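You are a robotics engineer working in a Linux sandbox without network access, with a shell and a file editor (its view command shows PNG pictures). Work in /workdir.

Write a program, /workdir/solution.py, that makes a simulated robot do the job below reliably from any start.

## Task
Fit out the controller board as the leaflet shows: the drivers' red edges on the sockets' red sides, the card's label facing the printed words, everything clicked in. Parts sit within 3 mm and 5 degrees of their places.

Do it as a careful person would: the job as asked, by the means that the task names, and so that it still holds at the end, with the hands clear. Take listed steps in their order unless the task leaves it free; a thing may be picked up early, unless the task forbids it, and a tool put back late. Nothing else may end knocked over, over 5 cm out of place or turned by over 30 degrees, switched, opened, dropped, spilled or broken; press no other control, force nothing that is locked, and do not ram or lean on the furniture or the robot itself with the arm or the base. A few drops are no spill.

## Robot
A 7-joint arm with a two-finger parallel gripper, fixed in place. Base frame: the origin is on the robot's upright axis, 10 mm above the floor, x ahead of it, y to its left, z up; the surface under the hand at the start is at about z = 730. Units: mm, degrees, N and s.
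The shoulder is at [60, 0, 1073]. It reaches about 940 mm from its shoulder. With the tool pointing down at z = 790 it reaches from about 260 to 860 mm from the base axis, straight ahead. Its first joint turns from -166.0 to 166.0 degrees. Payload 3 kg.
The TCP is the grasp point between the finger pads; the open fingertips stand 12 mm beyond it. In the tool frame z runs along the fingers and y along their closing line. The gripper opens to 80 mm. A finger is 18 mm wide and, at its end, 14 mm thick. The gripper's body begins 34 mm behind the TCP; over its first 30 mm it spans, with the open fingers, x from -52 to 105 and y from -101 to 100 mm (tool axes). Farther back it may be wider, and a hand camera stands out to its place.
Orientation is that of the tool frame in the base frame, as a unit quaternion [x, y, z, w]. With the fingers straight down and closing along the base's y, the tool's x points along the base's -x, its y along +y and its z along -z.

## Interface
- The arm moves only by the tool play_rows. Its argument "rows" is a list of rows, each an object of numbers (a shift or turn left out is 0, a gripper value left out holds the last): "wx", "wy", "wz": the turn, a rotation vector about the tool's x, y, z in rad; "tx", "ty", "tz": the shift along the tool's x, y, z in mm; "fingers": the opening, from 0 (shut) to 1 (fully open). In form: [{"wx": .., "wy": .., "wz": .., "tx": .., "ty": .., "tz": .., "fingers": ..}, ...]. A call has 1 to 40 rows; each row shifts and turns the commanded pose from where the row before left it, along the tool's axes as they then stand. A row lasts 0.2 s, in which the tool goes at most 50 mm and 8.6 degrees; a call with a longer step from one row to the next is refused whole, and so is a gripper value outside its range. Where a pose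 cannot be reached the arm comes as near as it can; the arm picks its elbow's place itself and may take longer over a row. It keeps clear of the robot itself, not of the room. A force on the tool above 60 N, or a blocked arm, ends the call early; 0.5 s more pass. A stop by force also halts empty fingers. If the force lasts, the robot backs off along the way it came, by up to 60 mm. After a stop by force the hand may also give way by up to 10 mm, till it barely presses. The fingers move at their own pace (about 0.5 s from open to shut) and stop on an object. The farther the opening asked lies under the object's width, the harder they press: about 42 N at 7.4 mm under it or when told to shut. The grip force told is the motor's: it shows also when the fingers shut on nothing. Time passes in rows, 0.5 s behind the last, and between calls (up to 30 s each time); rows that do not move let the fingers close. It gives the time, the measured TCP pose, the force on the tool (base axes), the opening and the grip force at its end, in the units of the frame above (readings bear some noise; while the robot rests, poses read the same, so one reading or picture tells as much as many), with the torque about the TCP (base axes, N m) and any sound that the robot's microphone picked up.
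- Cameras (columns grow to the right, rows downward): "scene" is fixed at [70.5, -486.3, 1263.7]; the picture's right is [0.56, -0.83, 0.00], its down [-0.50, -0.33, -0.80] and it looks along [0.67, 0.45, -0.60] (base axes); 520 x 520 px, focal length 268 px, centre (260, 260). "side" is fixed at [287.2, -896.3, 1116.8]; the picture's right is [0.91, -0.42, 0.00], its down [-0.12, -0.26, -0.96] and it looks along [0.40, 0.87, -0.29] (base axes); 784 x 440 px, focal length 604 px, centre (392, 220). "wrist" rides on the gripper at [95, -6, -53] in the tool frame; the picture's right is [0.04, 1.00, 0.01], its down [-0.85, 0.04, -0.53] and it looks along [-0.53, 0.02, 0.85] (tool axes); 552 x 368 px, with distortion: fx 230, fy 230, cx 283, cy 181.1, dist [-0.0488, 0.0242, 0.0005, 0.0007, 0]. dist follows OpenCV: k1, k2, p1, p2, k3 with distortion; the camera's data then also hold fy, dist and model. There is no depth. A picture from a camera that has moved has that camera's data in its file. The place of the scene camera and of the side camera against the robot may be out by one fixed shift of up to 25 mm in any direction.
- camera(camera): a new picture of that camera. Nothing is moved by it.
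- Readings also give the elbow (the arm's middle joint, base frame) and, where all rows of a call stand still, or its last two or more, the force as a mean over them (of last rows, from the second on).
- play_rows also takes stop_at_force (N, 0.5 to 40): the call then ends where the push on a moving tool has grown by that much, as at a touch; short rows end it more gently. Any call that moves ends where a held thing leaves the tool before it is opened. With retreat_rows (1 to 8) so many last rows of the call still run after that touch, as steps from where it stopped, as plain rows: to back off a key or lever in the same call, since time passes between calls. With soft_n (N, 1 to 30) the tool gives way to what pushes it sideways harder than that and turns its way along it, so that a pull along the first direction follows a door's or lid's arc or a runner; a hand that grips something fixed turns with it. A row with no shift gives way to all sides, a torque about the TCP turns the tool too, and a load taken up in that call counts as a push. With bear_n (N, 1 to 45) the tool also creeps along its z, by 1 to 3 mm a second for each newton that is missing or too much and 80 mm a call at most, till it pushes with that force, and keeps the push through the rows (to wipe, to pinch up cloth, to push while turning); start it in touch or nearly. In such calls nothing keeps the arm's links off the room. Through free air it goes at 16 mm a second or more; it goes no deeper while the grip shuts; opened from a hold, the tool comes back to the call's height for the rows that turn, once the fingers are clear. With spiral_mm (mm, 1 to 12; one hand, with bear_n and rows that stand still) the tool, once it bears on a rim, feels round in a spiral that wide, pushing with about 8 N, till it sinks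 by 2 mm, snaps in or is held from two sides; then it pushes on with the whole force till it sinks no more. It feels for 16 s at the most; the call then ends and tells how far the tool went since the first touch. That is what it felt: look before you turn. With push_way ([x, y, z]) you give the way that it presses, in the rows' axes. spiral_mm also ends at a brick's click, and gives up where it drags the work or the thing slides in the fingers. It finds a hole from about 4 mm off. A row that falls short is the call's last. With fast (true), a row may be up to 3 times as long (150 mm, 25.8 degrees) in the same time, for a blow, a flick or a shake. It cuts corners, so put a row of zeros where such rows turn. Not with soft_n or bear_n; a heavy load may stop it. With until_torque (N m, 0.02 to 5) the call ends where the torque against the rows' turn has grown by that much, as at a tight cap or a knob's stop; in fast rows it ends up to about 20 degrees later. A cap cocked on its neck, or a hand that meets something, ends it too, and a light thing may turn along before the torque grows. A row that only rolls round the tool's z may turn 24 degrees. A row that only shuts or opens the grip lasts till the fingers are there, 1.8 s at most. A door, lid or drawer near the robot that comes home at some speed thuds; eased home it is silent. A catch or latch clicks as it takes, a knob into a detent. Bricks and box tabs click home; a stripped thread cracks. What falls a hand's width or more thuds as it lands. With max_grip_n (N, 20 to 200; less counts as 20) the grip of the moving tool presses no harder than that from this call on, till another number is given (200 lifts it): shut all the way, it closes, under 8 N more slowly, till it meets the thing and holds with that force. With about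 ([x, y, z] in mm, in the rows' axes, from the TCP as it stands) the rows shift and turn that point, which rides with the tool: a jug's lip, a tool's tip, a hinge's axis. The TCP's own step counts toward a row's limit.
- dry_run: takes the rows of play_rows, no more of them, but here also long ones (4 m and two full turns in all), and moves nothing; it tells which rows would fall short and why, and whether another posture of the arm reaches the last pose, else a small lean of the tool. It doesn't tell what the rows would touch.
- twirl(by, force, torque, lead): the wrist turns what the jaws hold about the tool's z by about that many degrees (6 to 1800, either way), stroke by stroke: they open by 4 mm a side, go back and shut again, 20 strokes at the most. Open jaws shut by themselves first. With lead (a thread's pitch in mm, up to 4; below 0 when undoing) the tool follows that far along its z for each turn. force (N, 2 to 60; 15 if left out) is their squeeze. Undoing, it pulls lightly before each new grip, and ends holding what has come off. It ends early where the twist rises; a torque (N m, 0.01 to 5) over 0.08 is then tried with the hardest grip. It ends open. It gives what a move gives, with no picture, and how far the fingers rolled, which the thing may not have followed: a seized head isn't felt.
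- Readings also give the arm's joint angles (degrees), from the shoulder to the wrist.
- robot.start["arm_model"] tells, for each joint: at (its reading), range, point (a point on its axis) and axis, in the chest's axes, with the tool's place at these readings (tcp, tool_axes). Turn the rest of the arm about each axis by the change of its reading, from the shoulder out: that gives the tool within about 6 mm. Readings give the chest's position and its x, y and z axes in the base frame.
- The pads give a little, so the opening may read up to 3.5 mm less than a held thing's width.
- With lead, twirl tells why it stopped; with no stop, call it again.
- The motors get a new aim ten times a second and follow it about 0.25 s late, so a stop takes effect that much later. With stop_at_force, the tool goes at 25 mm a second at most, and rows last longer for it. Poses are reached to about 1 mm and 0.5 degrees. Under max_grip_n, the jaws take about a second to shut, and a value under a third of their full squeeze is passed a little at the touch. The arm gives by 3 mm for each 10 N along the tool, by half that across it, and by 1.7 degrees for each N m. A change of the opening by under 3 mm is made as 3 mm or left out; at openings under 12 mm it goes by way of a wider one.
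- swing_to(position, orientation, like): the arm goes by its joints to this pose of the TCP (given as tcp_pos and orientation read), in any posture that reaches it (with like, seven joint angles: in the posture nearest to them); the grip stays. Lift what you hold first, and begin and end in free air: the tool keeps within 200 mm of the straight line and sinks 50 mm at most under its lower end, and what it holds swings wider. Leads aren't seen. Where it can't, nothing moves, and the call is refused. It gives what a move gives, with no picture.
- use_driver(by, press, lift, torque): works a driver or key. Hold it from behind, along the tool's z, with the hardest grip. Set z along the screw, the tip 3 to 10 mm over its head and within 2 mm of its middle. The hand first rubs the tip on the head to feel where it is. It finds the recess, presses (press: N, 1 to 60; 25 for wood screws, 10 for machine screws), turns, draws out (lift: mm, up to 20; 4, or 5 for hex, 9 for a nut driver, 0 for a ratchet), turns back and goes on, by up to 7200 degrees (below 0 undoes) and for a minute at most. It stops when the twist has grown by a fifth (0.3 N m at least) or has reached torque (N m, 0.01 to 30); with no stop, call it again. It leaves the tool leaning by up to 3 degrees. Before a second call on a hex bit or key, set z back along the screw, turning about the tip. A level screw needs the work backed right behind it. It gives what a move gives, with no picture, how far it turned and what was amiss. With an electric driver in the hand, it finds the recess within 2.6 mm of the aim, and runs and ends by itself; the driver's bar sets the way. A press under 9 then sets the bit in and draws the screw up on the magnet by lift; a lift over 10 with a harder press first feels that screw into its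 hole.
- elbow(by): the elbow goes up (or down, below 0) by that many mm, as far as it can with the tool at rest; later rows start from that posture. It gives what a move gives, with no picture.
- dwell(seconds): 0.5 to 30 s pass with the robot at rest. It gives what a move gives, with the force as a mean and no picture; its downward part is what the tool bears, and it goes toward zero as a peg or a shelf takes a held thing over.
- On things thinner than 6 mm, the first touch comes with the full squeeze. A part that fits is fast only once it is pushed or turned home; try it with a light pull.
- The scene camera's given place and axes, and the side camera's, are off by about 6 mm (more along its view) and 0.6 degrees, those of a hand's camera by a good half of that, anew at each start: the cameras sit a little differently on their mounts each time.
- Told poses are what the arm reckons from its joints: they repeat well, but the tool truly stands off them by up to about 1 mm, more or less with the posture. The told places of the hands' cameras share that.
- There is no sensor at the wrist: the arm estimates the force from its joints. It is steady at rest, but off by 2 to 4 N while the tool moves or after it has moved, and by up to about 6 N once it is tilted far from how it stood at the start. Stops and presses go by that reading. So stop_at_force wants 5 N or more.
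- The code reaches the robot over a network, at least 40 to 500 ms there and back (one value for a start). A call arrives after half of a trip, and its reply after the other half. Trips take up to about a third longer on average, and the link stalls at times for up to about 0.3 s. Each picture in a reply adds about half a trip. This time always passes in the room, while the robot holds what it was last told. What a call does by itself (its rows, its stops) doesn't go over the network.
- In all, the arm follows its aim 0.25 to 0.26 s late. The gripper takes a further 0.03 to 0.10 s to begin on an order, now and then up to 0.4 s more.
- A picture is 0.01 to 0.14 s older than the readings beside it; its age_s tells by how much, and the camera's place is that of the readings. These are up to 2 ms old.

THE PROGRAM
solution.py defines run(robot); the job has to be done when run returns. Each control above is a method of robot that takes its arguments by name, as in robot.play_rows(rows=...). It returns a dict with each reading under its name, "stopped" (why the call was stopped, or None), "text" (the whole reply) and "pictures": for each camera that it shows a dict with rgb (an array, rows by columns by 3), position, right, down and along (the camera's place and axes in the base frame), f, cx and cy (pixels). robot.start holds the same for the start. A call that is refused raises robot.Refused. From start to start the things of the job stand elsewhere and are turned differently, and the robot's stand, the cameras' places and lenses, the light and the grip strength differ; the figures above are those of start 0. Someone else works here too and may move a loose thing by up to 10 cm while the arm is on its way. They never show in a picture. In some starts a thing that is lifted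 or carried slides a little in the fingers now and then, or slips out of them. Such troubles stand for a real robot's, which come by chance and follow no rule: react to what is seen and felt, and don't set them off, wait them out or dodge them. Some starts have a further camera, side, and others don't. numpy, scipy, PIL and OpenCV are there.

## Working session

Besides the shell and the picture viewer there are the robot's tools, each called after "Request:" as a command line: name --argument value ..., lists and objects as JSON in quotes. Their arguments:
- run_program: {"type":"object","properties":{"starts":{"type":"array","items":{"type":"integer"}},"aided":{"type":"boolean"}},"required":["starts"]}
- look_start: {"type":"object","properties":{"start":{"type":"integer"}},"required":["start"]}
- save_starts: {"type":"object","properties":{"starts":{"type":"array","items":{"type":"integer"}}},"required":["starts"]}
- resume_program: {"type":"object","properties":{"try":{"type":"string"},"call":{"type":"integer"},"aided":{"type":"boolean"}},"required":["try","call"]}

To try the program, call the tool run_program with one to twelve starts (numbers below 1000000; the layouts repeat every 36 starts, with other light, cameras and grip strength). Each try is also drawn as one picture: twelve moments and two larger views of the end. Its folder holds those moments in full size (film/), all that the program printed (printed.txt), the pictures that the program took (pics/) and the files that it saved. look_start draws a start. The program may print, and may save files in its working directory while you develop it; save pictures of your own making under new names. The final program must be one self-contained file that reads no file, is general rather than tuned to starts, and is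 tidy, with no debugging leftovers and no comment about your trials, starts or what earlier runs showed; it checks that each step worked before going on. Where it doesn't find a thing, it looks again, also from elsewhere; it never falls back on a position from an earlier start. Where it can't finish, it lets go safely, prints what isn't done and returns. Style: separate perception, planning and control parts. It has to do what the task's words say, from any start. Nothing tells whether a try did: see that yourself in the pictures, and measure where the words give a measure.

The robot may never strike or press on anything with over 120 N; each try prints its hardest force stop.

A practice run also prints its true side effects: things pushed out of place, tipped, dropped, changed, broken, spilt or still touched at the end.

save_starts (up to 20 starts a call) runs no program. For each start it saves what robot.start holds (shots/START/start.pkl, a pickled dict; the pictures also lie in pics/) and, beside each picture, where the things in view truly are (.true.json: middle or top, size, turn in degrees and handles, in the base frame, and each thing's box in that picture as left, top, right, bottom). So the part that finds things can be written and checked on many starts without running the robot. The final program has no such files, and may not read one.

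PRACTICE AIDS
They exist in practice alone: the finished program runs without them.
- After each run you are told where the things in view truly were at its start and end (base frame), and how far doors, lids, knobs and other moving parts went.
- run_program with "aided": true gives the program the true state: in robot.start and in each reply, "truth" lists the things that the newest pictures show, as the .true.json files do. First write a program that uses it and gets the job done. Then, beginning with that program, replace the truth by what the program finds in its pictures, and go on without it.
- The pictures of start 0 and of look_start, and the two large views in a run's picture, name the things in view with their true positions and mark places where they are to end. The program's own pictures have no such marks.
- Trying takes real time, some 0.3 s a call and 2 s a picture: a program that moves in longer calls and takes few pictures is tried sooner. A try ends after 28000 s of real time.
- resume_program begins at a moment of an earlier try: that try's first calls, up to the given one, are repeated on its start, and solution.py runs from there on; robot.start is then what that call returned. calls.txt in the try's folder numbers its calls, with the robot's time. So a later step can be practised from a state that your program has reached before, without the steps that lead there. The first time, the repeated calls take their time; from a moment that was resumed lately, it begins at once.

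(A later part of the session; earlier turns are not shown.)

Request:
run_program --starts '[1,2,3,4,6,7,10,11,12,13,14,15]' --aided true

```text
start 1: the program did not end by itself; ended at 180 s after 80 calls; force stops 0; side effects: controller driver1 is still touched; picture: runs/027_start1/film.png
truly, at the start (base frame, mm): stepper driver middle [638.0, 39.0, 744.0], turned -81.0 degrees; stepper driver middle [611.0, -59.0, 752.0], turned -17.0 degrees; stepper driver middle [668.0, 57.0, 746.0], turned 118.0 degrees; stepper driver middle [803.0, -150.0, 744.0], turned 86.0 degrees; stepper driver middle [727.0, -399.0, 752.0], turned -43.0 degrees; red fuse middle [643.0, -438.0, 748.0], turned 36.0 degrees; yellow fuse middle [610.0, -495.0, 748.0], turned 169.0 degrees; memory card middle [591.0, -524.0, 761.0], turned 71.0 degrees; two-way terminal plug middle [758.0, -458.0, 752.0], turned -101.0 degrees; four-way terminal plug middle [659.0, -524.0, 752.0], turned -30.0 degrees; fan bracket middle [732.0, -67.0, 761.0], turned 58.0 degrees
truly, at the end (base frame, mm): stepper driver middle [638.0, 39.0, 744.0], turned -81.0 degrees; stepper driver middle [458.0, -262.0, 790.0], turned 90.0 degrees; stepper driver middle [668.0, 57.0, 746.0], turned 118.0 degrees; stepper driver middle [803.0, -150.0, 744.0], turned 86.0 degrees; stepper driver middle [727.0, -399.0, 752.0], turned -43.0 degrees; red fuse middle [643.0, -438.0, 748.0], turned 36.0 degrees; yellow fuse middle [610.0, -495.0, 748.0], turned 169.0 degrees; memory card middle [591.0, -524.0, 761.0], turned 71.0 degrees; two-way terminal plug middle [758.0, -458.0, 752.0], turned -101.0 degrees; four-way terminal plug middle [659.0, -524.0, 752.0], turned -30.0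 degrees; fan bracket middle [732.0, -67.0, 761.0], turned 58.0 degrees; controller board middle [659.0, -270.0, 768.0], turned -91.0 degrees; controller kit board middle [682.0, -270.0, 746.0], turned -91.0 degrees

start 2: the program ran to its end; ended at 1530 s after 783 calls; force stops 0; side effects: none; picture: runs/027_start2/film.png
truly, at the start (base frame, mm): stepper driver middle [363.0, 541.0, 760.0], turned -29.0 degrees; stepper driver middle [338.0, 482.0, 760.0], turned -162.0 degrees; stepper driver middle [389.0, 464.0, 760.0], turned 61.0 degrees; stepper driver middle [576.0, 561.0, 756.0], turned 14.0 degrees; stepper driver middle [607.0, 508.0, 760.0], turned -156.0 degrees; red fuse middle [838.0, 222.0, 747.0], turned -51.0 degrees; yellow fuse middle [776.0, 210.0, 755.0], turned -149.0 degrees; memory card middle [734.0, 200.0, 768.0], turned 157.0 degrees; two-way terminal plug middle [747.0, 351.0, 759.0], turned -128.0 degrees; four-way terminal plug middle [835.0, 289.0, 759.0], turned 144.0 degrees; fan bracket middle [486.0, 558.0, 769.0], turned -40.0 degrees; yellow towel middle [252.0, 752.0, 769.0], its own corners [[195.0, 840.0, 753.0], [192.0, 711.0, 745.0], [328.0, 654.0, 747.0], [248.0, 821.0, 760.0]], 20% lying open; controller board middle [579.0, 374.0, 775.0], turned -40.0 degrees; controller kit board middle [594.0, 392.0, 754.0], turned -40.0 degrees
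truly, at the end (base frame, mm): stepper driver middle [624.0, 389.0, 776.0], turned -40.0 degrees; stepper driver middle [589.0, 418.0, 776.0], turned -40.0 degrees; stepper driver middle [571.0, 433.0, 776.0], turned -40.0 degrees; stepper driver middle [641.0, 374.0, 776.0], turned -40.0 degrees; stepper driver middle [606.0, 404.0, 776.0], turned -40.0 degrees; red fuse middle [525.0, 407.0, 774.0], turned 140.0 degrees; yellow fuse middle [549.0, 388.0, 774.0], turned 140.0 degrees; memory card middle [575.0, 366.0, 778.0], turned -40.0 degrees; two-way terminal plug middle [598.0, 346.0, 774.0], turned 140.0 degrees; four-way terminal plug middle [623.0, 325.0, 774.0], turned -40.0 degrees; fan bracket middle [606.0, 404.0, 798.0], turned -40.0 degrees; controller board middle [592.0, 386.0, 775.0], turned -40.0 degrees; controller kit board middle [606.0, 403.0, 754.0], turned -40.0 degrees; controller leaflet middle [840.0, 550.0, 877.0], turned -35.0 degrees
driver 2: stopped in row 11: held thing left tool; commanded pose is now measured one; trying  | All parts are clicked in. [sim 1530s real 2115s cpu 143s calls 783 pics 135]

start 3: the program ran to its end; ended at 2869 s after 1416 calls; force stops 0; side effects: none; picture: runs/027_start3/film.png
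truly, at the start (base frame, mm): stepper driver middle [641.0, -28.0, 758.0], turned -62.0 degrees; stepper driver middle [557.0, -127.0, 758.0], turned -40.0 degrees; stepper driver middle [642.0, 49.0, 754.0], turned 86.0 degrees; stepper driver middle [768.0, -17.0, 750.0], turned 64.0 degrees; stepper driver middle [786.0, -73.0, 754.0], turned -105.0 degrees; red fuse middle [554.0, -468.0, 746.0], turned -153.0 degrees; yellow fuse middle [538.0, -188.0, 750.0], turned -101.0 degrees; memory card middle [625.0, -511.0, 767.0], turned 85.0 degrees; two-way terminal plug middle [788.0, -129.0, 749.0], turned 142.0 degrees; four-way terminal plug middle [581.0, -394.0, 758.0], turned -79.0 degrees; fan bracket middle [701.0, -77.0, 768.0], turned 87.0 degrees; yellow towel middle [665.0, 237.0, 768.0], its own corners [[686.0, 340.0, 751.0], [593.0, 251.0, 744.0], [650.0, 114.0, 746.0], [710.0, 289.0, 759.0]], 20% lying open
truly, at the end (base frame, mm): stepper driver middle [684.0, -258.0, 774.0], turned -84.0 degrees; stepper driver middle [682.0, -235.0, 774.0], turned -84.0 degrees; stepper driver middle [686.0, -280.0, 774.0], turned -84.0 degrees; stepper driver middle [691.0, -324.0, 774.0], turned -84.0 degrees; stepper driver middle [689.0, -302.0, 774.0], turned -84.0 degrees; red fuse middle [631.0, -222.0, 772.0], turned 96.0 degrees; yellow fuse middle [635.0, -252.0, 772.0], turned 96.0 degrees; memory card middle [638.0, -285.0, 776.0], turned -84.0 degrees; two-way terminal plug middle [787.0, -163.0, 749.0], turned 153.0 degrees; four-way terminal plug middle [616.0, -414.0, 758.0], turned -78.0 degrees; fan bracket middle [733.0, -95.0, 768.0], turned 88.0 degrees; controller kit board middle [686.0, -280.0, 752.0], turned -84.0 degrees;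 controller board middle [664.0, -282.0, 774.0], turned -84.0 degrees; controller leaflet middle [950.0, -379.0, 876.0], turned -90.0 degrees; yellow towel middle [665.0, 237.0, 768.0], its own corners [[686.0, 340.0, 751.0], [593.0, 251.0, 744.0], [650.0, 114.0, 746.0], [710.0, 289.0, 759.0]], 20% lying open
ers did not close on part as planned | two-way plug: fingers did not close on part as planned | two-way plug: fingers did not close on part as planned | two-way plug: fingers did not close on part as planned | two-way plug: fingers did not close on part as planned | two-way plug: fingers did not close on part as planned | two-way plug: fingers did not close on part as planned | two-way plug: fingers did not close on part as planned | two-way plug: fingers did not close on part as planned | ABORT [sim 2868s real 3847s cpu 226s calls 1416 pics 205]

start 4: the program ran to its end; ended at 1878 s after 910 calls; force stops 0; side effects: none; picture: runs/027_start4/film.png
truly, at the start (base frame, mm): stepper driver middle [366.0, 499.0, 758.0], turned -1.0 degrees; stepper driver middle [338.0, 697.0, 754.0], turned 178.0 degrees; stepper driver middle [370.0, 410.0, 750.0], turned -129.0 degrees; stepper driver middle [444.0, 517.0, 758.0], turned -25.0 degrees; stepper driver middle [616.0, 498.0, 758.0], turned -78.0 degrees; red fuse middle [663.0, 278.0, 754.0], turned -22.0 degrees; yellow fuse middle [563.0, 270.0, 754.0], turned 99.0 degrees; memory card middle [646.0, 214.0, 767.0], turned 131.0 degrees; two-way terminal plug middle [714.0, 286.0, 758.0], turned -165.0 degrees; four-way terminal plug middle [742.0, 350.0, 758.0], turned 64.0 degrees; fan bracket middle [447.0, 625.0, 768.0], turned -47.0 degrees; controller board middle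 [519.0, 431.0, 774.0], turned -47.0 degrees; controller kit board middle [536.0, 447.0, 752.0], turned -47.0 degrees
truly, at the end (base frame, mm): stepper driver middle [521.0, 467.0, 774.0], turned -47.0 degrees; stepper driver middle [568.0, 417.0, 774.0], turned -47.0 degrees; stepper driver middle [505.0, 484.0, 774.0], turned -47.0 degrees; stepper driver middle [537.0, 450.0, 774.0], turned -47.0 degrees; stepper driver middle [553.0, 434.0, 774.0], turned -47.0 degrees; red fuse middle [456.0, 464.0, 772.0], turned 133.0 degrees; yellow fuse middle [477.0, 441.0, 772.0], turned 133.0 degrees; memory card middle [501.0, 416.0, 776.0], turned -47.0 degrees; two-way terminal plug middle [522.0, 394.0, 772.0], turned -46.0 degrees; four-way terminal plug middle [544.0, 370.0, 772.0], turned 134.0 degrees; fan bracket middle [537.0, 450.0, 796.0], turned 133.0 degrees; controller board middle [520.0, 435.0, 774.0], turned -47.0 degrees; controller kit board middle [536.0, 450.0, 752.0], turned -47.0 degrees; controller leaflet middle [813.0, 532.0, 875.0], turned -56.0 degrees
All parts are clicked in. [sim 1878s real 2533s cpu 155s calls 910 pics 150]

start 6: the program ran to its end; ended at 1636 s after 818 calls; force stops 0; side effects: none; picture: runs/027_start6/film.png
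truly, at the start (base frame, mm): stepper driver middle [278.0, 460.0, 746.0], turned -99.0 degrees; stepper driver middle [296.0, 619.0, 755.0], turned -147.0 degrees; stepper driver middle [332.0, 569.0, 755.0], turned 52.0 degrees; stepper driver middle [520.0, 557.0, 755.0], turned 111.0 degrees; stepper driver middle [494.0, 636.0, 751.0], turned -17.0 degrees; red fuse middle [522.0, 327.0, 751.0], turned 73.0 degrees; yellow fuse middle [735.0, 392.0, 751.0], turned -61.0 degrees; memory card middle [622.0, 273.0, 764.0], turned 122.0 degrees; two-way terminal plug middle [384.0, 558.0, 755.0], turned 165.0 degrees; four-way terminal plug middle [717.0, 300.0, 755.0], turned 145.0 degrees; fan bracket middle [372.0, 658.0, 765.0], turned 151.0 degrees
truly, at the end (base frame, mm): stepper driver middle [455.0, 502.0, 772.0], turned -39.0 degrees; stepper driver middle [509.0, 458.0, 772.0], turned -39.0 degrees; stepper driver middle [473.0, 487.0, 772.0], turned -39.0 degrees; stepper driver middle [491.0, 473.0, 772.0], turned -39.0 degrees; stepper driver middle [528.0, 443.0, 772.0], turned -39.0 degrees; red fuse middle [408.0, 475.0, 769.0], turned 141.0 degrees; yellow fuse middle [432.0, 455.0, 769.0], turned 141.0 degrees; memory card middle [459.0, 433.0, 773.0], turned -39.0 degrees; two-way terminal plug middle [484.0, 413.0, 770.0], turned -39.0 degrees; four-way terminal plug middle [509.0, 392.0, 769.0], turned 141.0 degrees; fan bracket middle [491.0, 473.0, 794.0], turned 141.0 degrees; controller board middle [476.0, 454.0, 771.0], turned -39.0 degrees; controller kit board middle [491.0, 473.0, 749.0], turned -39.0 degrees; controller leaflet middle [760.0, 566.0, 872.0], turned -43.0 degrees
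driver 1: stopped in row 11: held thing left tool; commanded pose is now measured one; trying  | search | All parts are clicked in. [sim 1636s real 2308s cpu 154s calls 818 pics 145]

start 7: the program ran to its end; ended at 1605 s after 779 calls; force stops 0; side effects: none; picture: runs/027_start7/film.png
truly, at the start (base frame, mm): stepper driver middle [368.0, 580.0, 744.0], turned -104.0 degrees; stepper driver middle [525.0, 659.0, 744.0], turned 21.0 degrees; stepper driver middle [389.0, 497.0, 750.0], turned 34.0 degrees; stepper driver middle [465.0, 532.0, 750.0], turned -86.0 degrees; stepper driver middle [508.0, 490.0, 750.0], turned 174.0 degrees; red fuse middle [684.0, 184.0, 745.0], turned 127.0 degrees; yellow fuse middle [782.0, 193.0, 745.0], turned 126.0 degrees; memory card middle [719.0, 182.0, 758.0], turned 132.0 degrees; two-way terminal plug middle [691.0, 417.0, 749.0], turned 106.0 degrees; four-way terminal plug middle [735.0, 219.0, 749.0], turned 121.0 degrees; fan bracket middle [506.0, 569.0, 759.0], turned 136.0 degrees; controller board middle [587.0, 378.0, 765.0], turned -44.0 degrees; controller kit board middle [603.0, 394.0, 743.0], turned -44.0 degrees
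truly, at the end (base frame, mm): stepper driver middle [621.0, 379.0, 766.0], turned -44.0 degrees; stepper driver middle [637.0, 362.0, 766.0], turned -44.0 degrees; stepper driver middle [588.0, 411.0, 766.0], turned -44.0 degrees; stepper driver middle [605.0, 395.0, 766.0], turned -44.0 degrees; stepper driver middle [572.0, 427.0, 766.0], turned -44.0 degrees; red fuse middle [524.0, 404.0, 764.0], turned 136.0 degrees; yellow fuse middle [545.0, 383.0, 764.0], turned 136.0 degrees; memory card middle [570.0, 359.0, 768.0], turned -45.0 degrees; two-way terminal plug middle [592.0, 338.0, 764.0], turned -45.0 degrees; four-way terminal plug middle [615.0, 315.0, 764.0], turned -45.0 degrees; fan bracket middle [605.0, 395.0, 788.0], turned 136.0 degrees; controller board middle [589.0, 378.0, 765.0], turned -44.0 degrees; controller kit board middle [604.0, 395.0, 743.0], turned -44.0 degrees; controller leaflet middle [885.0, 507.0, 867.0], turned -48.0 degrees
All parts are clicked in. [sim 1604s real 2158s cpu 145s calls 779 pics 138]

start 10: the program ran to its end; ended at 1799 s after 843 calls; force stops 0; side effects: none; picture: runs/027_start10/film.png
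truly, at the start (base frame, mm): stepper driver middle [714.0, 240.0, 744.0], turned -35.0 degrees; stepper driver middle [558.0, 119.0, 751.0], turned 40.0 degrees; stepper driver middle [486.0, -131.0, 746.0], turned 113.0 degrees; stepper driver middle [754.0, 150.0, 746.0], turned -34.0 degrees; stepper driver middle [706.0, -1.0, 751.0], turned -97.0 degrees; red fuse middle [630.0, -273.0, 746.0], turned 163.0 degrees; yellow fuse middle [695.0, -260.0, 746.0], turned 153.0 degrees; memory card middle [530.0, -265.0, 759.0], turned 94.0 degrees; two-way terminal plug middle [642.0, -202.0, 750.0], turned -110.0 degrees; four-way terminal plug middle [571.0, -145.0, 750.0], turned 60.0 degrees; fan bracket middle [655.0, 184.0, 760.0], turned -87.0 degrees; controller board middle [583.0, -15.0, 767.0], turned -87.0 degrees; controller kit board middle [606.0, -14.0, 744.0], turned -87.0 degrees
truly, at the end (base frame, mm): stepper driver middle [609.0, -62.0, 767.0], turned -88.0 degrees; stepper driver middle [607.0, -15.0, 767.0], turned -88.0 degrees; stepper driver middle [604.0, 32.0, 767.0], turned -87.0 degrees; stepper driver middle [608.0, -39.0, 767.0], turned -88.0 degrees; stepper driver middle [605.0, 8.0, 767.0], turned -87.0 degrees; red fuse middle [553.0, 49.0, 765.0], turned -87.0 degrees; yellow fuse middle [554.0, 18.0, 765.0], turned -87.0 degrees; memory card middle [556.0, -18.0, 769.0], turned -87.0 degrees; two-way terminal plug middle [557.0, -49.0, 765.0], turned 92.0 degrees; four-way terminal plug middle [559.0, -82.0, 765.0], turned 93.0 degrees; fan bracket middle [607.0, -15.0, 790.0], turned -87.0 degrees; controller board middle [583.0, -16.0, 767.0], turned -87.0 degrees; controller kit board middle [607.0, -15.0, 744.0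], turned -87.0 degrees; controller leaflet middle [864.0, -153.0, 868.0], turned -83.0 degrees
driver 3: stopped in row 6: held thing left tool; commanded pose is now measured one; trying a | search | All parts are clicked in. [sim 1799s real 2349s cpu 155s calls 843 pics 149]

start 11: the program ran to its end; ended at 2117 s after 1127 calls; force stops 0; side effects: none; picture: runs/027_start11/film.png
truly, at the start (base frame, mm): stepper driver middle [507.0, -20.0, 749.0], turned -105.0 degrees; stepper driver middle [556.0, 69.0, 744.0], turned -81.0 degrees; stepper driver middle [503.0, -363.0, 741.0], turned -5.0 degrees; stepper driver middle [760.0, 6.0, 741.0], turned 65.0 degrees; stepper driver middle [718.0, -91.0, 745.0], turned -121.0 degrees; red fuse middle [678.0, -464.0, 745.0], turned 177.0 degrees; yellow fuse middle [572.0, -387.0, 745.0], turned -85.0 degrees; memory card middle [552.0, -473.0, 757.0], turned 112.0 degrees; two-way terminal plug middle [693.0, -254.0, 749.0], turned -102.0 degrees; four-way terminal plug middle [592.0, -358.0, 749.0], turned -9.0 degrees; fan bracket middle [654.0, 1.0, 758.0], turned 112.0 degrees; yellow towel middle [632.0, 279.0, 759.0], its own corners [[655.0, 381.0, 742.0], [560.0, 293.0, 735.0], [616.0, 156.0, 737.0], [678.0, 330.0, 750.0]], 20% lying open
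truly, at the end (base frame, mm): stepper driver middle [616.0, -197.0, 765.0], turned -85.0 degrees; stepper driver middle [620.0, -241.0, 765.0], turned -85.0 degrees; stepper driver middle [614.0, -174.0, 765.0], turned -85.0 degrees; stepper driver middle [621.0, -263.0, 765.0], turned -85.0 degrees; stepper driver middle [618.0, -219.0, 765.0], turned -86.0 degrees; red fuse middle [564.0, -160.0, 763.0], turned 95.0 degrees; yellow fuse middle [567.0, -189.0, 763.0], turned -85.0 degrees; memory card middle [569.0, -223.0, 767.0], turned -86.0 degrees; two-way terminal plug middle [572.0, -253.0, 763.0], turned -86.0 degrees; four-way terminal plug middle [574.0, -284.0, 763.0], turned 95.0 degrees; fan bracket middle [618.0, -219.0, 786.0], turned -85.0 degrees; controller board middle [595.0, -221.0, 764.0], turned -85.0 degrees; controller kit board middle [618.0, -218.0, 743.0], turned -85.0 degrees; controller leaflet middle [898.0, -313.0, 867.0], turned -82.0 degrees
ver 1: stopped in row 6: held thing left tool; commanded pose is now measured one; trying a | search | yellow fuse: stopped in row 16: held thing left tool; commanded pose is now measured one;  | card: stopped in row 11: held thing left tool; commanded pose is now measured one; trying  | four-way plug: stopped in row 20: held thing left tool; commanded pose is now measured one | fan: stopped in row 19: held thing left tool; commanded pose is now measured one; trying a | All parts are clicked in. [sim 2117s real 2851s cpu 203s calls 1127 pics 194]

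start 12: the program ran to its end; ended at 626 s after 265 calls; force stops 0; side effects: none; picture: runs/027_start12/film.png
truly, at the start (base frame, mm): stepper driver middle [468.0, 436.0, 761.0], turned 146.0 degrees; stepper driver middle [409.0, 412.0, 761.0], turned 120.0 degrees; stepper driver middle [402.0, 481.0, 761.0], turned -152.0 degrees; stepper driver middle [648.0, 413.0, 761.0], turned 173.0 degrees; stepper driver middle [750.0, 299.0, 761.0], turned 39.0 degrees; red fuse middle [539.0, 275.0, 756.0], turned 17.0 degrees; yellow fuse middle [699.0, 186.0, 756.0], turned 121.0 degrees; memory card middle [776.0, 98.0, 770.0], turned 142.0 degrees; two-way terminal plug middle [789.0, 308.0, 760.0], turned -94.0 degrees; four-way terminal plug middle [818.0, 74.0, 760.0], turned -112.0 degrees; fan bracket middle [548.0, 499.0, 771.0], turned -46.0 degrees; controller board middle [627.0, 299.0, 777.0], turned -46.0 degrees
truly, at the end (base frame, mm): stepper driver middle [469.0, 437.0, 761.0], turned 146.0 degrees; stepper driver middle [424.0, 419.0, 761.0], turned -143.0 degrees; stepper driver middle [403.0, 482.0, 761.0], turned -153.0 degrees; stepper driver middle [649.0, 414.0, 761.0], turned 173.0 degrees; stepper driver middle [442.0, 394.0, 761.0], turned 52.0 degrees; red fuse middle [539.0, 276.0, 756.0], turned 17.0 degrees; yellow fuse middle [700.0, 186.0, 756.0], turned 120.0 degrees; memory card middle [776.0, 99.0, 770.0], turned 142.0 degrees; two-way terminal plug middle [790.0, 308.0, 760.0], turned -94.0 degrees; four-way terminal plug middle [818.0, 74.0, 760.0], turned -112.0 degrees; fan bracket middle [550.0, 500.0, 771.0], turned -46.0 degrees; controller board middle [628.0, 300.0, 777.0], turned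 -46.0 degrees; controller kit board middle [645.0, 316.0, 754.0], turned -46.0 degrees; yellow towel middle [339.0, 708.0, 770.0], its own corners [[291.0, 801.0, 753.0], [275.0, 673.0, 746.0], [405.0, 603.0, 748.0], [341.0, 776.0, 760.0]], 20% lying open
s met something on way down | driver 1: stopped in row 3: held thing left tool; commanded pose is now measured one; trying a | driver 1: fingers met something on way down | driver 1: fingers met something on way down | driver 1: fingers met something on way down | driver 1: fingers met something on way down | driver 1: fingers met something on way down | driver 1: fingers met something on way down | driver 1: fingers met something on way down | driver 1: fingers met something on way down | ABORT [sim 626s real 977s cpu 128s calls 265 pics 84]

start 13: the program ran to its end; ended at 1656 s after 814 calls; force stops 0; side effects: none; picture: runs/027_start13/film.png
truly, at the start (base frame, mm): stepper driver middle [548.0, 63.0, 757.0], turned 7.0 degrees; stepper driver middle [536.0, 171.0, 749.0], turned -12.0 degrees; stepper driver middle [520.0, 8.0, 757.0], turned -173.0 degrees; stepper driver middle [691.0, -34.0, 754.0], turned 153.0 degrees; stepper driver middle [684.0, -177.0, 754.0], turned 83.0 degrees; red fuse middle [731.0, -368.0, 749.0], turned 169.0 degrees; yellow fuse middle [552.0, -291.0, 749.0], turned 166.0 degrees; memory card middle [572.0, -396.0, 762.0], turned 86.0 degrees; two-way terminal plug middle [638.0, -313.0, 754.0], turned 159.0 degrees; four-way terminal plug middle [709.0, -418.0, 749.0], turned 1.0 degrees; fan bracket middle [650.0, 75.0, 763.0], turned -83.0 degrees; yellow towel middle [612.0, 376.0, 763.0], its own corners [[630.0, 479.0, 746.0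], [540.0, 388.0, 739.0], [600.0, 253.0, 741.0], [655.0, 430.0, 754.0]], 20% lying open
truly, at the end (base frame, mm): stepper driver middle [620.0, -145.0, 769.0], turned -83.0 degrees; stepper driver middle [623.0, -167.0, 769.0], turned -83.0 degrees; stepper driver middle [615.0, -100.0, 769.0], turned -83.0 degrees; stepper driver middle [617.0, -122.0, 769.0], turned -83.0 degrees; stepper driver middle [612.0, -77.0, 769.0], turned -83.0 degrees; red fuse middle [561.0, -64.0, 767.0], turned 97.0 degrees; yellow fuse middle [564.0, -94.0, 767.0], turned 97.0 degrees; memory card middle [568.0, -128.0, 771.0], turned -83.0 degrees; two-way terminal plug middle [572.0, -158.0, 767.0], turned -83.0 degrees; four-way terminal plug middle [576.0, -191.0, 767.0], turned 97.0 degrees; fan bracket middle [617.0, -122.0, 792.0], turned 97.0 degrees; controller board middle [595.0, -125.0, 769.0], turned -83.0 degrees; controller kit board middle [617.0, -122.0, 747.0], turned -83.0 degrees; controller leaflet middle [905.0, -212.0, 871.0], turned -74.0 degrees
red fuse: fingers did not close on part as planned | All parts are clicked in. [sim 1656s real 2251s cpu 150s calls 814 pics 142]

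start 14: the program ran to its end; ended at 1814 s after 839 calls; force stops 0; side effects: none; picture: runs/027_start14/film.png
truly, at the start (base frame, mm): stepper driver middle [686.0, 387.0, 755.0], turned -105.0 degrees; stepper driver middle [549.0, 292.0, 751.0], turned 92.0 degrees; stepper driver middle [564.0, 253.0, 753.0], turned 171.0 degrees; stepper driver middle [653.0, 217.0, 759.0], turned -149.0 degrees; stepper driver middle [775.0, 119.0, 759.0], turned -172.0 degrees; red fuse middle [766.0, -144.0, 755.0], turned -90.0 degrees; yellow fuse middle [569.0, 176.0, 746.0], turned 86.0 degrees; memory card middle [609.0, -161.0, 767.0], turned 106.0 degrees; two-way terminal plug middle [649.0, 262.0, 759.0], turned 124.0 degrees; four-way terminal plug middle [583.0, -84.0, 759.0], turned 152.0 degrees; fan bracket middle [738.0, 282.0, 768.0], turned -90.0 degrees; controller board middle [660.0, 97.0, 774.0], turned -90.0 degrees; controller kit board middle [683.0, 97.0, 753.0], turned -90.0 degrees
truly, at the end (base frame, mm): stepper driver middle [685.0, 53.0, 774.0], turned -90.0 degrees; stepper driver middle [685.0, 97.0, 774.0], turned -90.0 degrees; stepper driver middle [685.0, 142.0, 774.0], turned -90.0 degrees; stepper driver middle [685.0, 119.0, 774.0], turned -90.0 degrees; stepper driver middle [685.0, 75.0, 774.0], turned -90.0 degrees; red fuse middle [637.0, 160.0, 772.0], turned -90.0 degrees; yellow fuse middle [637.0, 131.0, 772.0], turned -90.0 degrees; memory card middle [637.0, 97.0, 776.0], turned -90.0 degrees; two-way terminal plug middle [637.0, 68.0, 773.0], turned -90.0 degrees; four-way terminal plug middle [637.0, 36.0, 772.0], turned -90.0 degrees; fan bracket middle [685.0, 97.0, 796.0],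 turned -90.0 degrees; controller board middle [663.0, 97.0, 774.0], turned -90.0 degrees; controller kit board middle [685.0, 97.0, 753.0], turned -90.0 degrees; controller leaflet middle [971.0, 13.0, 877.0], turned -95.0 degrees
driver 4: stopped in row 9: held thing left tool; commanded pose is now measured one; trying a | search | All parts are clicked in. [sim 1814s real 2465s cpu 154s calls 839 pics 145]

start 15: the program ran to its end; ended at 2212 s after 1072 calls; force stops 0; side effects: none; picture: runs/027_start15/film.png
truly, at the start (base frame, mm): stepper driver middle [369.0, 566.0, 762.0], turned 4.0 degrees; stepper driver middle [383.0, 374.0, 753.0], turned -130.0 degrees; stepper driver middle [332.0, 447.0, 753.0], turned 99.0 degrees; stepper driver middle [449.0, 524.0, 762.0], turned -23.0 degrees; stepper driver middle [549.0, 609.0, 753.0], turned 43.0 degrees; red fuse middle [813.0, 248.0, 757.0], turned 163.0 degrees; yellow fuse middle [665.0, 159.0, 749.0], turned 170.0 degrees; memory card middle [732.0, 184.0, 770.0], turned 140.0 degrees; two-way terminal plug middle [698.0, 454.0, 757.0], turned 125.0 degrees; four-way terminal plug middle [610.0, 213.0, 757.0], turned -115.0 degrees; fan bracket middle [469.0, 580.0, 771.0], turned 146.0 degrees; yellow towel middle [243.0, 753.0, 772.0], its own corners [[186.0, 841.0, 755.0], [182.0, 712.0, 748.0], [318.0, 654.0, 749.0], [239.0, 821.0, 762.0]], 20% lying open; controller board middle [568.0, 374.0, 777.0], turned -40.0 degrees
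truly, at the end (base frame, mm): stepper driver middle [604.0, 376.0, 778.0], turned -41.0 degrees; stepper driver middle [552.0, 420.0, 778.0], turned -40.0 degrees; stepper driver middle [569.0, 406.0, 778.0], turned -40.0 degrees; stepper driver middle [586.0, 391.0, 778.0], turned -41.0 degrees; stepper driver middle [621.0, 362.0, 778.0], turned -40.0 degrees; red fuse middle [506.0, 395.0, 776.0], turned 140.0 degrees; yellow fuse middle [529.0, 376.0, 776.0], turned -40.0 degrees; memory card middle [554.0, 354.0, 779.0], turned -40.0 degrees; two-way terminal plug middle [698.0, 454.0, 757.0], turned 125.0 degrees; four-way terminal plug middle [602.0, 313.0, 776.0], turned 140.0 degrees; fan bracket middle [586.0, 391.0, 800.0], turned -40.0 degrees; controller board middle [572.0, 374.0, 777.0], turned -40.0 degrees; controller kit board middle [586.0, 392.0, 756.0], turned -40.0 degrees; controller leaflet middle [817.0, 528.0, 879.0], turned -43.0 degrees
driver 4: stopped in row 9: held thing left tool; commanded pose is now measured one; trying a | driver 5: stopped in row 26: held thing left tool; commanded pose is now measured one; trying  | driver 5: stopped in row 16: held thing left tool; commanded pose is now measured one; trying  | search | search | search | Not done: two-way plug [sim 2212s real 2866s cpu 272s calls 1072 pics 235]
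```

```bash
cd /workdir; ls runs/027_start1; cat runs/027_start1/printed.txt | tail; tail -5 runs/027_start1/calls.txt | cut -c1-300; dev/lg 027_start1 | tail -30
```

```text
calls.txt
film
film.png
log.txt
pics
printed.txt
solution.py
76 175.1 s play_rows
77 176.3 s play_rows
78 177.5 s play_rows
79 179.4 s play_rows
80 179.6 s camera
[27 52s] press 5 False h 15.5 F [-0.7 -0.5 6. ]
[29 54s] SEARCH ['driver', 'driver', 'driver', 'driver', 'driver', 'fuser', 'fusey', 'card', 'plug2', 'plug4', 'fan']
[37 76s] swing_to [] F [0.0, -0.1, 0.2] w 79.4 q [-34 49 -1 69 -20 65 -73]
[43 94s] follow [9, 7] True [-0. 0.] -0.01 sc 0.22 sh 0.86
[43 94s] search fan ev 0 v [5, 10, 15, 11] at [-203.9 68.8 15.8] tilt 1 m 2.02 c 0.72 p 0.69 e 0.86 rest T [-0. -0.6 0.9] tilt 1
[43 94s] search driver ev 1 v [15, 10, 7, 9] at [-307.7 -27. -2. ] tilt 104 m 1.55 c 0.35 p 0.49 e 0.85 rest T [ 0.5 -0.7 0.1] tilt 104
[43 94s] search driver ev 2 v [15, 10, 7, 9] at [-209.3 -52.1 6.6] tilt 104 m 1.68 c 0.44 p 0.60 e 0.84 rest T [ 0.3 -0.5 0.7] tilt 104
[43 94s] search driver ev 3 v [15, 10, 7, 11] at [-326.3 1.7 0.8] tilt 104 m 1.54 c 0.43 p 0.62 e 0.70 rest T [-0.4 -0.7 0.9] tilt 104
[43 94s] search driver ev 4 v [5, 10, 11, 6] at [-122.4 141.3 -1.9] tilt 104 m 1.46 c 0.34 p 0.55 e 0.75 rest T [-0.3 -0.6 0.2] tilt 104
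[43 94s] search driver ev 5 v [4, 12, 11, 2] at [127.6 70.8 6.9] tilt 104 m 1.47 c 0.30 p 0.60 e 0.76 rest T [-0.3 -0. 1. ] tilt 104
[43 94s] search plug4 ev 6 v [12, 4, 11, 2] at [254.4 5.9 6.6] tilt 90 m 1.80 c 0.86 p 0.05 e 0.84 rest T [ 0.1 -0.4 0.7] tilt 90
[43 94s] search plug2 ev 7 v [12, 4, 11, 2] at [185.5 103.3 6.4] tilt 90 m 1.80 c 0.78 p 0.10 e 0.86 rest T [0. 0.4 0.5] tilt 90
[43 94s] search card ev 8 v [2, 13, 9] at [ 34. -263.4 37.9] tilt 133 m 0.01 c 0.16 p 0.17 e 0.37 free T [-196.3 225.8 23. ] tilt 0
[43 94s] search card ev 9 v [13, 12, 0] at [255.2 -62.7 15.4] tilt 0 m 1.57 c 0.30 p 0.48 e 0.93 rest T [-0.4 0.3 0.6] tilt 0
[43 94s] search fuser ev 10 v [4, 9, 12, 13] at [168.1 -12. 2.6] tilt 88 m 2.11 c 0.89 p 0.72 e 0.76 rest T [0.1 0.3 0.7] tilt 88
[43 94s] search fusey ev 11 v [4, 13, 12, 11] at [226.3 -44.1 2.4] tilt 88 m 1.97 c 0.81 p 0.50 e 0.82 rest T [-0.2 -0.2 0.6] tilt 88
[43 94s] FIT driver 1
[47 115s] follow [16, 17] True [0. 0.3] -0.06 sc 0.22 sh 0.87
[47 115s] search driver ev 12 v [16, 17] at [-209. -52. 6.8] tilt 104 m 1.85 c 0.53 p 0.69 e 0.88 rest T [ 0.4 -0.5 0.9] tilt 104
[47 115s] plan driver ev 13 lay tilt -0 yaw 163 m 0.56 bite 0.50 w 19.5 open 32.6 1.5s
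[53 130s] creep 0.1 xy [-0.5 -0.8] tilt -0 F [ 0.8 -0.6 0.9]
[54 131s] grip 18.3
[57 136s] swing_to [] F [1.2, 1.0, -0.4] w 18.5 q [ -8 22 1 127 -1 30 -168]
[59 138s] hold driver ev 14 v [18] d [-0.6 -0.2 0.6] rot -3.4 c 0.46 e 0.95 [ 0. 0. -5.] T [ 0.4 -0.6 1.3] tilt 104 flip 0.15 0.10
[61 148s] swing_to [] F [1.7, 0.3, -0.8] w 18.5 q [-26 14 -1 140 0 25 14]
[64 153s] creep 0.2 xy [-0.2 -0.5] tilt -0 F [ 1.3 -1. 1.2]
[70 161s] search driver ev 15 v [19, 20] at [ -2.7 -200. -2.1] tilt 104 m 1.96 c 0.62 p 0.66 e 0.90 rest T [-0.3 -0.4 0. ] tilt 104
[70 161s] plan driver ev 16 stand tilt -56 yaw 90 m 0.49 bite 0.59 w 19.5 open 32.6 1.5s
[76 175s] creep 0.1 xy [0.1 0.1] tilt -56 F [3. 1.4 2.1]
[77 176s] grip 18.5
```

```bash
cd /workdir; dev/lg 027_start12 | head -100
```

```text
[25 48s] touch r27 F [0.0, 0.3, 1.7] w 0.0 q [ 14 44 14 98 -16 38 -100]
[25 48s] lower 11.1 xy [ 0.2 -0.7] tilt -0 F [0. 0.3 1.7]
[27 51s] press 5 False h 9.8 F [-1. -2. 7.1]
[29 54s] SEARCH ['driver', 'driver', 'driver', 'driver', 'driver', 'fuser', 'fusey', 'card', 'plug2', 'plug4', 'fan']
[41 82s] follow [6, 7] True [0.1 0.3] -0.00 sc 0.21 sh 0.86
[41 82s] search fan ev 0 v [5, 10, 6, 15] at [-198.3 83.4 16.5] tilt 0 m 1.98 c 0.65 p 0.70 e 0.89 rest T [ 2. -0.6 -0. ] tilt 0
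[41 82s] search driver ev 1 v [9, 5, 4, 6] at [-66.7 94.8 6.9] tilt 104 m 1.66 c 0.46 p 0.60 e 0.80 rest T [ 1.7 -1.2 0.4] tilt 104
[41 82s] search driver ev 2 v [15, 10, 7, 9] at [-287.6 -33.9 6.6] tilt 104 m 1.42 c 0.34 p 0.50 e 0.72 rest T [ 1.6 -0. 0.1] tilt 104
[41 82s] search driver ev 3 v [6, 2, 11, 8] at [85.6 88.4 7.1] tilt 104 m 1.56 c 0.42 p 0.59 e 0.75 rest T [ 1.1 -1.1 0.6] tilt 104
[41 82s] search driver ev 4 v [15, 10, 1, 6] at [-233. -77.3 6.6] tilt 104 m 1.55 c 0.34 p 0.53 e 0.85 rest T [ 1.4 -0.4 0.1] tilt 104
[41 82s] search driver ev 5 v [2, 9] at [ 34.9 -313.9 9.5] tilt 104 m 0.21 c 0.16 p 0.20 e 0.49 rest T [ 17.8 -357.5 3. ] tilt 104
[41 82s] search driver ev 6 v [15, 10, 7, 9] at [-208.8 -17.9 6.5] tilt 104 m 1.55 c 0.32 p 0.59 e 0.83 rest T [ 1.9 -0.5 -0. ] tilt 104
[41 82s] search plug4 ev 7 v [6, 2, 11, 12] at [107.9 124.2 10.9] tilt 180 m 0.95 c 0.41 p -0.03 e 0.46 rest T [ 3.2 -1.2 5.4] tilt 90
[41 82s] search plug4 ev 8 v [13, 12, 4, 0] at [294.7 -19. 6.4] tilt 90 m 1.60 c 0.71 p 0.00 e 0.88 rest T [ 1.4 -1.1 0.9] tilt 90
[41 82s] search plug2 ev 9 v [6, 2, 11, 12] at [106.5 123. 6.7] tilt 90 m 1.70 c 0.73 p 0.13 e 0.81 rest T [ 1.5 -1.1 1.2] tilt 90
[41 82s] search card ev 10 v [2, 9] at [ 26.5 -278.5 39.4] tilt 91 m -0.03 c 0.09 p 0.08 e 0.65 free T [-329.7 -12.8 23.9] tilt 0
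[41 82s] search card ev 11 v [13, 4, 12, 11] at [247.9 -32.4 15.9] tilt 0 m 1.43 c 0.20 p 0.52 e 0.87 rest T [ 1.1 -0.7 0.4] tilt 0
[41 82s] search fuser ev 12 v [3, 7, 2, 9] at [-43.8 -79.9 2. ] tilt 88 m 1.97 c 0.81 p 0.57 e 0.77 rest T [ 1.1 -1.1 0.5] tilt 88
[41 82s] search fusey ev 13 v [4, 9, 13, 12] at [131.5 -26.4 2.2] tilt 88 m 1.92 c 0.76 p 0.49 e 0.82 rest T [ 1.5 -0.9 0.7] tilt 88
[41 82s] FIT driver 1
[45 91s] follow [16, 17] True [0.3 0.4] 0.07 sc 0.13 sh 0.73
[45 91s] search driver ev 14 v [16, 17] at [85.7 87.7 6.7] tilt 104 m 1.84 c 0.53 p 0.73 e 0.85 rest T [ 0.9 -1.2 0.2] tilt 104
[45 91s] plan driver ev 15 lay tilt -0 yaw 39 m 1.00 bite 1.20 w 20.1 open 33.2 0.4s
[51 107s] creep 0.1 xy [0. 0.3] tilt -0 F [ 0.1 -0.1 3.5]
[52 108s] grip 19.2
[55 112s] hold driver ev 16 v [18] d [ 0.4 -0.2 -0.2] rot 0.3 c 0.00 e 0.55 [0. 0. 0.] T [ 1.7 -0.4 0.7] tilt 104 flip -0.00 0.08
[56 116s] play_rows ['stopped in row 9: the held thing left the tool; the commanded pose is now the measured one'] F [-0.6, 0.0, 2.6] w 0.0 q [ 13 30 6 118 -7 30 -68]
[56 116s] PRINT driver 1: stopped in row 9: the held thing left the tool; the commanded pose is now the measured one; trying again.
[61 123s] follow [19, 20] True [-0.2 -0.8] -0.01 sc 0.19 sh 0.94
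[61 123s] search driver ev 17 v [19, 20] at [ 38.8 -72.9 -1.1] tilt 161 m 0.42 c 0.10 p 0.08 e 0.53 free T [-67.2 -33.2 -16.6] tilt 104
[61 123s] search driver ev 18 v [20, 19] at [62.7 -1.2 16.4] tilt 105 m 1.61 c 0.60 p 0.65 e 0.68 free T [ 0.9 -0.5 0.9] tilt 104
[65 134s] follow [19, 20, 21, 22] True [0.2 0.6] -0.05 sc 0.20 sh 0.83
[65 134s] search driver ev 19 v [19, 20, 21, 22] at [63.1 -2. 16.3] tilt 104 m 1.62 c 0.56 p 0.64 e 0.74 free T [ 0.8 -0.7 0.8] tilt 104
[69 142s] follow [23, 24] True [-0. -0.] 0.01 sc 0.19 sh 0.84
[69 142s] search driver ev 20 v [23, 24] at [63.2 -2.1 16.1] tilt 104 m 1.63 c 0.53 p 0.64 e 0.78 free T [ 0.8 -0.8 0.6] tilt 104
[73 152s] follow [23, 24, 25, 26] True [ 0. -0.] 0.00 sc 0.21 sh 0.84
[73 152s] search driver ev 21 v [23, 24, 25, 26] at [63.1 -2.1 16.2] tilt 104 m 1.73 c 0.58 p 0.67 e 0.81 free T [ 0.8 -0.8 0.7] tilt 104
[73 152s] plan driver ev 22 lay tilt -0 yaw 25 m 0.16 bite 0.79 w 22.8 open 31.9 0.4s
[77 163s] creep 0.1 xy [-0.8 0.2] tilt -0 F [-0.4 0.2 4.4]
[78 165s] grip 21.1
[80 166s] board score 0.160
[82 168s] board score 0.155
[85 172s] hold driver ev 23 v [29] d [ 0.3 -0.1 -0.2] rot 0.1 c 0.14 e 0.77 [1. 0. 0.] T [ 2.2 -2.6 -0.3] tilt 106 flip 0.06 0.00
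[88 183s] creep 0.2 xy [0.4 0.4] tilt 0 F [0.1 0. 3.9]
[94 191s] search driver ev 24 v [30, 31] at [ 39.6 -195.1 -16.3] tilt 105 m -1.10 c -0.91 p 0.02 e 0.22 free T [ 74.8 -23.2 -56.8] tilt 93
[94 191s] search driver ev 25 v [31, 30] at [ -33.7 -239.6 35.4] tilt 88 m 0.10 c -0.10 p 0.45 e 0.39 free T [-8.1 -1.5 -5.1] tilt 93
[94 191s] search driver ev 26 v [30, 31] at [ 50.9 -285. 37.9] tilt 96 m 0.44 c 0.18 p 0.41 e 0.47 free T [ 18.1 -93.9 -2.6] tilt 93
[98 203s] search driver ev 27 v [30, 31, 32, 33] at [ 50.8 -286.5 37.1] tilt 106 m -0.27 c -0.27 p 0.26 e 0.29 free T [-73. -16.9 -42.4] tilt 94
[98 203s] search driver ev 28 v [30, 31] at [ 22.9 -336.4 0.6] tilt 104 m 0.51 c 0.09 p 0.45 e 0.34 rest T [-128.3 -31.5 -79. ] tilt 94
[98 203s] search driver ev 29 v [30, 31] at [ 21.7 -380. 7. ] tilt 104 m 0.12 c 0.16 p 0.29 e 0.36 rest T [-160.5 -61. -72.5] tilt 94
[98 203s] SEARCH ['driver']
[110 238s] follow [35, 38] True [0.6 0.2] -0.03 sc 0.17 sh 0.85
[110 238s] search driver ev 30 v [37, 35] at [ 199.5 -241.2 49.2] tilt 107 m 0.08 c 0.15 p 0.44 e 0.44 free T [ -53.6 -426. 42.7] tilt 104
[110 238s] search driver ev 31 v [35, 38, 34, 39] at [-65.3 28.7 28. ] tilt 97 m 0.33 c 0.05 p 0.20 e 0.52 free T [-43.8 -48. 21.5] tilt 104
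[110 238s] search driver ev 32 v [37, 36, 34] at [ 180. -275. -1.8] tilt 104 m -0.25 c -0.26 p 0.03 e 0.17 rest T [ -91.6 -435.4 -8.3] tilt 104
[110 238s] search driver ev 33 v [34, 39, 35, 38] at [-321.8 33.4 49.1] tilt 115 m -0.02 c 0.01 p 0.29 e 0.37 free T [27.2 71.6 42.6] tilt 104
[110 238s] search driver ev 34 v [39, 34, 38, 37] at [-175.4 -43.8 42.2] tilt 89 m -0.25 c -0.17 p -0.01 e 0.53 free T [ 7.6 -42.2 35.6] tilt 104
[132 292s] follow [49, 44] True [-0.3 -0.1] 0.03 sc 0.19 sh 0.85
[132 292s] search driver ev 35 v [40, 42, 41, 34] at [-366.8 67.4 44.9] tilt 77 m 0.22 c 0.16 p 0.32 e 0.36 free T [ 19.9 127.5 38.4] tilt 104
[132 292s] search driver ev 36 v [37, 35] at [ 199.8 -241.6 48.5] tilt 106 m 0.08 c 0.15 p 0.43 e 0.44 free T [ 160.1 -372.6 -27. ] tilt 95
[132 292s] search driver ev 37 v [50, 40, 39, 34] at [-188.2 -57.5 24.4] tilt 67 m -0.09 c -0.08 p 0.32 e 0.32 free T [-11.5 -42.7 17.9] tilt 104
[132 292s] search driver ev 38 v [47, 37, 48, 46] at [ 298. -131. 37.9] tilt 117 m -0.54 c -0.34 p 0.31 e 0.11 free T [ 93.9 -420.2 31.4] tilt 104
[132 292s] search driver ev 39 v [43, 41, 35, 34] at [-72.5 87.5 0.6] tilt 104 m 0.26 c -0.09 p 0.26 e 0.41 rest T [-6.9 -2. -6. ] tilt 104
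[147 353s] follow [49, 44] True [-0. -0.] 0.00 sc 0.20 sh 0.85
[147 353s] search driver ev 40 v [40, 42, 41, 57] at [-371.9 69.5 32.5] tilt 62 m 0.49 c 0.26 p 0.30 e 0.33 free T [ 17.9 132.6 26. ] tilt 104
[147 353s] search driver ev 41 v [54, 55] at [ 475.3 -316. 48. ] tilt 70 m -0.19 c 0.18 p 0.27 e 0.31 free T [ 84.3 -676.3 41.5] tilt 104
[147 353s] search driver ev 42 v [50, 40, 39, 34] at [-189.9 -59.4 22.2] tilt 77 m 0.01 c -0.11 p 0.36 e 0.40 free T [-14.1 -42.9 15.7] tilt 104
[147 353s] search driver ev 43 v [53, 37, 54, 35] at [ 199.8 -241.7 45.5] tilt 91 m -0.53 c -0.46 p 0.28 e 0.39 free T [ -54. -426.6 39. ] tilt 104
[147 353s] search driver ev 44 v [46, 49, 44, 48] at [100. 4.2 10.2] tilt 109 m 0.36 c -0.01 p 0.23 e 0.45 free T [ 53.3 -183.9 3.7] tilt 104
[151 372s] search driver ev 45 v [58, 59] at [-392.8 58.7 9.5] tilt 104 m 0.16 c -0.00 p 0.22 e 0.32 rest T [-55.4 100.1 -64.1] tilt 95
[151 372s] search driver ev 46 v [59, 58] at [-256.5 -4.1 42.8] tilt 101 m 0.31 c 0.09 p 0.42 e 0.52 free T [ -5.7 -41.6 -30.7] tilt 95
[151 372s] search driver ev 47 v [58, 59] at [-363.4 -35.7 48.7] tilt 68 m 0.30 c 0.18 p 0.45 e 0.42 free T [-51.7 53.3 42.1] tilt 104
[155 383s] follow [60, 61] True [-1. 0.3] 0.01 sc 0.22 sh 0.90
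[155 383s] search driver ev 48 v [60, 61] at [-232.7 -77.1 6.6] tilt 104 m 1.83 c 0.48 p 0.65 e 0.92 rest T [ 1.4 -0.1 0.1] tilt 104
[155 383s] plan driver ev 49 lay tilt -0 yaw 120 m 1.00 bite 1.19 w 20.1 open 33.2 0.6s
[160 396s] touch r6 F [0.9, 1.2, 6.1] w 33.1 q [ 39 29 8 127 -10 23 -63]
[160 396s] lower 12.3 xy [0.3 0.7] tilt -0 F [0.9 1.2 6.1]
[160 396s] PRINT driver 1: the fingers met something on the way down; trying again.
[165 404s] follow [62, 63] True [ 0.2 -0.1] 0.10 sc 0.22 sh 0.87
[165 404s] search driver ev 50 v [62, 63] at [-234.8 -66. 6.8] tilt 104 m 1.84 c 0.50 p 0.70 e 0.89 rest T [2.1 0.1 0.2] tilt 104
[165 404s] plan driver ev 51 lay tilt -0 yaw 117 m 1.00 bite 1.20 w 20.1 open 33.2 0.4s
[169 412s] touch r6 F [0.5, 1.4, 4.2] w 33.2 q [ 40 30 8 125 -10 24 -60]
[169 412s] lower 10.9 xy [ 0.8 -0. ] tilt -0 F [0.5 1.4 4.2]
[169 412s] PRINT driver 1: the fingers met something on the way down; trying again.
[174 420s] follow [64, 65] True [0.4 0.3] -0.02 sc 0.20 sh 0.87
[174 420s] search driver ev 52 v [64, 65] at [-240.9 -60.1 6.7] tilt 104 m 1.89 c 0.51 p 0.71 e 0.93 rest T [ 1.5 -0.2 0.2] tilt 104
[174 420s] plan driver ev 53 stand tilt -56 yaw 147 m 0.22 bite 0.34 w 20.1 open 33.2 0.4s
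[179 432s] creep 0.0 xy [-0.2 0.4] tilt -56 F [ 1.3 -0.1 0.2]
[180 433s] grip 18.8
[182 437s] play_rows ['stopped in row 3: the held thing left the tool; the commanded pose is now the measured one'] F [3.1, -0.2, 0.2] w 0.0 q [ 73 34 -9 116 -61 60 -35]
[182 437s] PRINT driver 1: stopped in row 3: the held thing left the tool; the commanded pose is now the measured one; trying again.
[187 445s] follow [66, 67] True [-0.3 0.1] -0.09 sc 0.20 sh 0.84
[187 445s] search driver ev 54 v [66, 67] at [-226.9 -63.2 6.7] tilt 104 m 1.93 c 0.57 p 0.72 e 0.90 rest T [ 1.7 -0.3 0.2] tilt 104
[191 453s] follow [68, 69] True [ 0.1 -0. ] 0.04 sc 0.21 sh 0.84
[191 453s] search driver ev 55 v [68, 69] at [-226.9 -63.2 6.6] tilt 104 m 1.98 c 0.58 p 0.72 e 0.93 rest T [ 1.8 -0.3 0.1] tilt 104
[191 453s] plan driver ev 56 lay tilt -8 yaw 217 m 0.69 bite 1.39 w 13.9 open 33.2 0.7s
[196 466s] touch r6 F [-0.7, -0.8, 3.6] w 33.0 q [ 25 31 19 129 -39 16 -138]
[196 466s] lower 12.0 xy [0.1 0. ] tilt -8 F [-0.7 -0.8 3.6]
[196 466s] PRINT driver 1: the fingers met something on the way down; trying again.
[201 474s] follow [70, 71] True [0.4 0.3] -0.19 sc 0.22 sh 0.91
```

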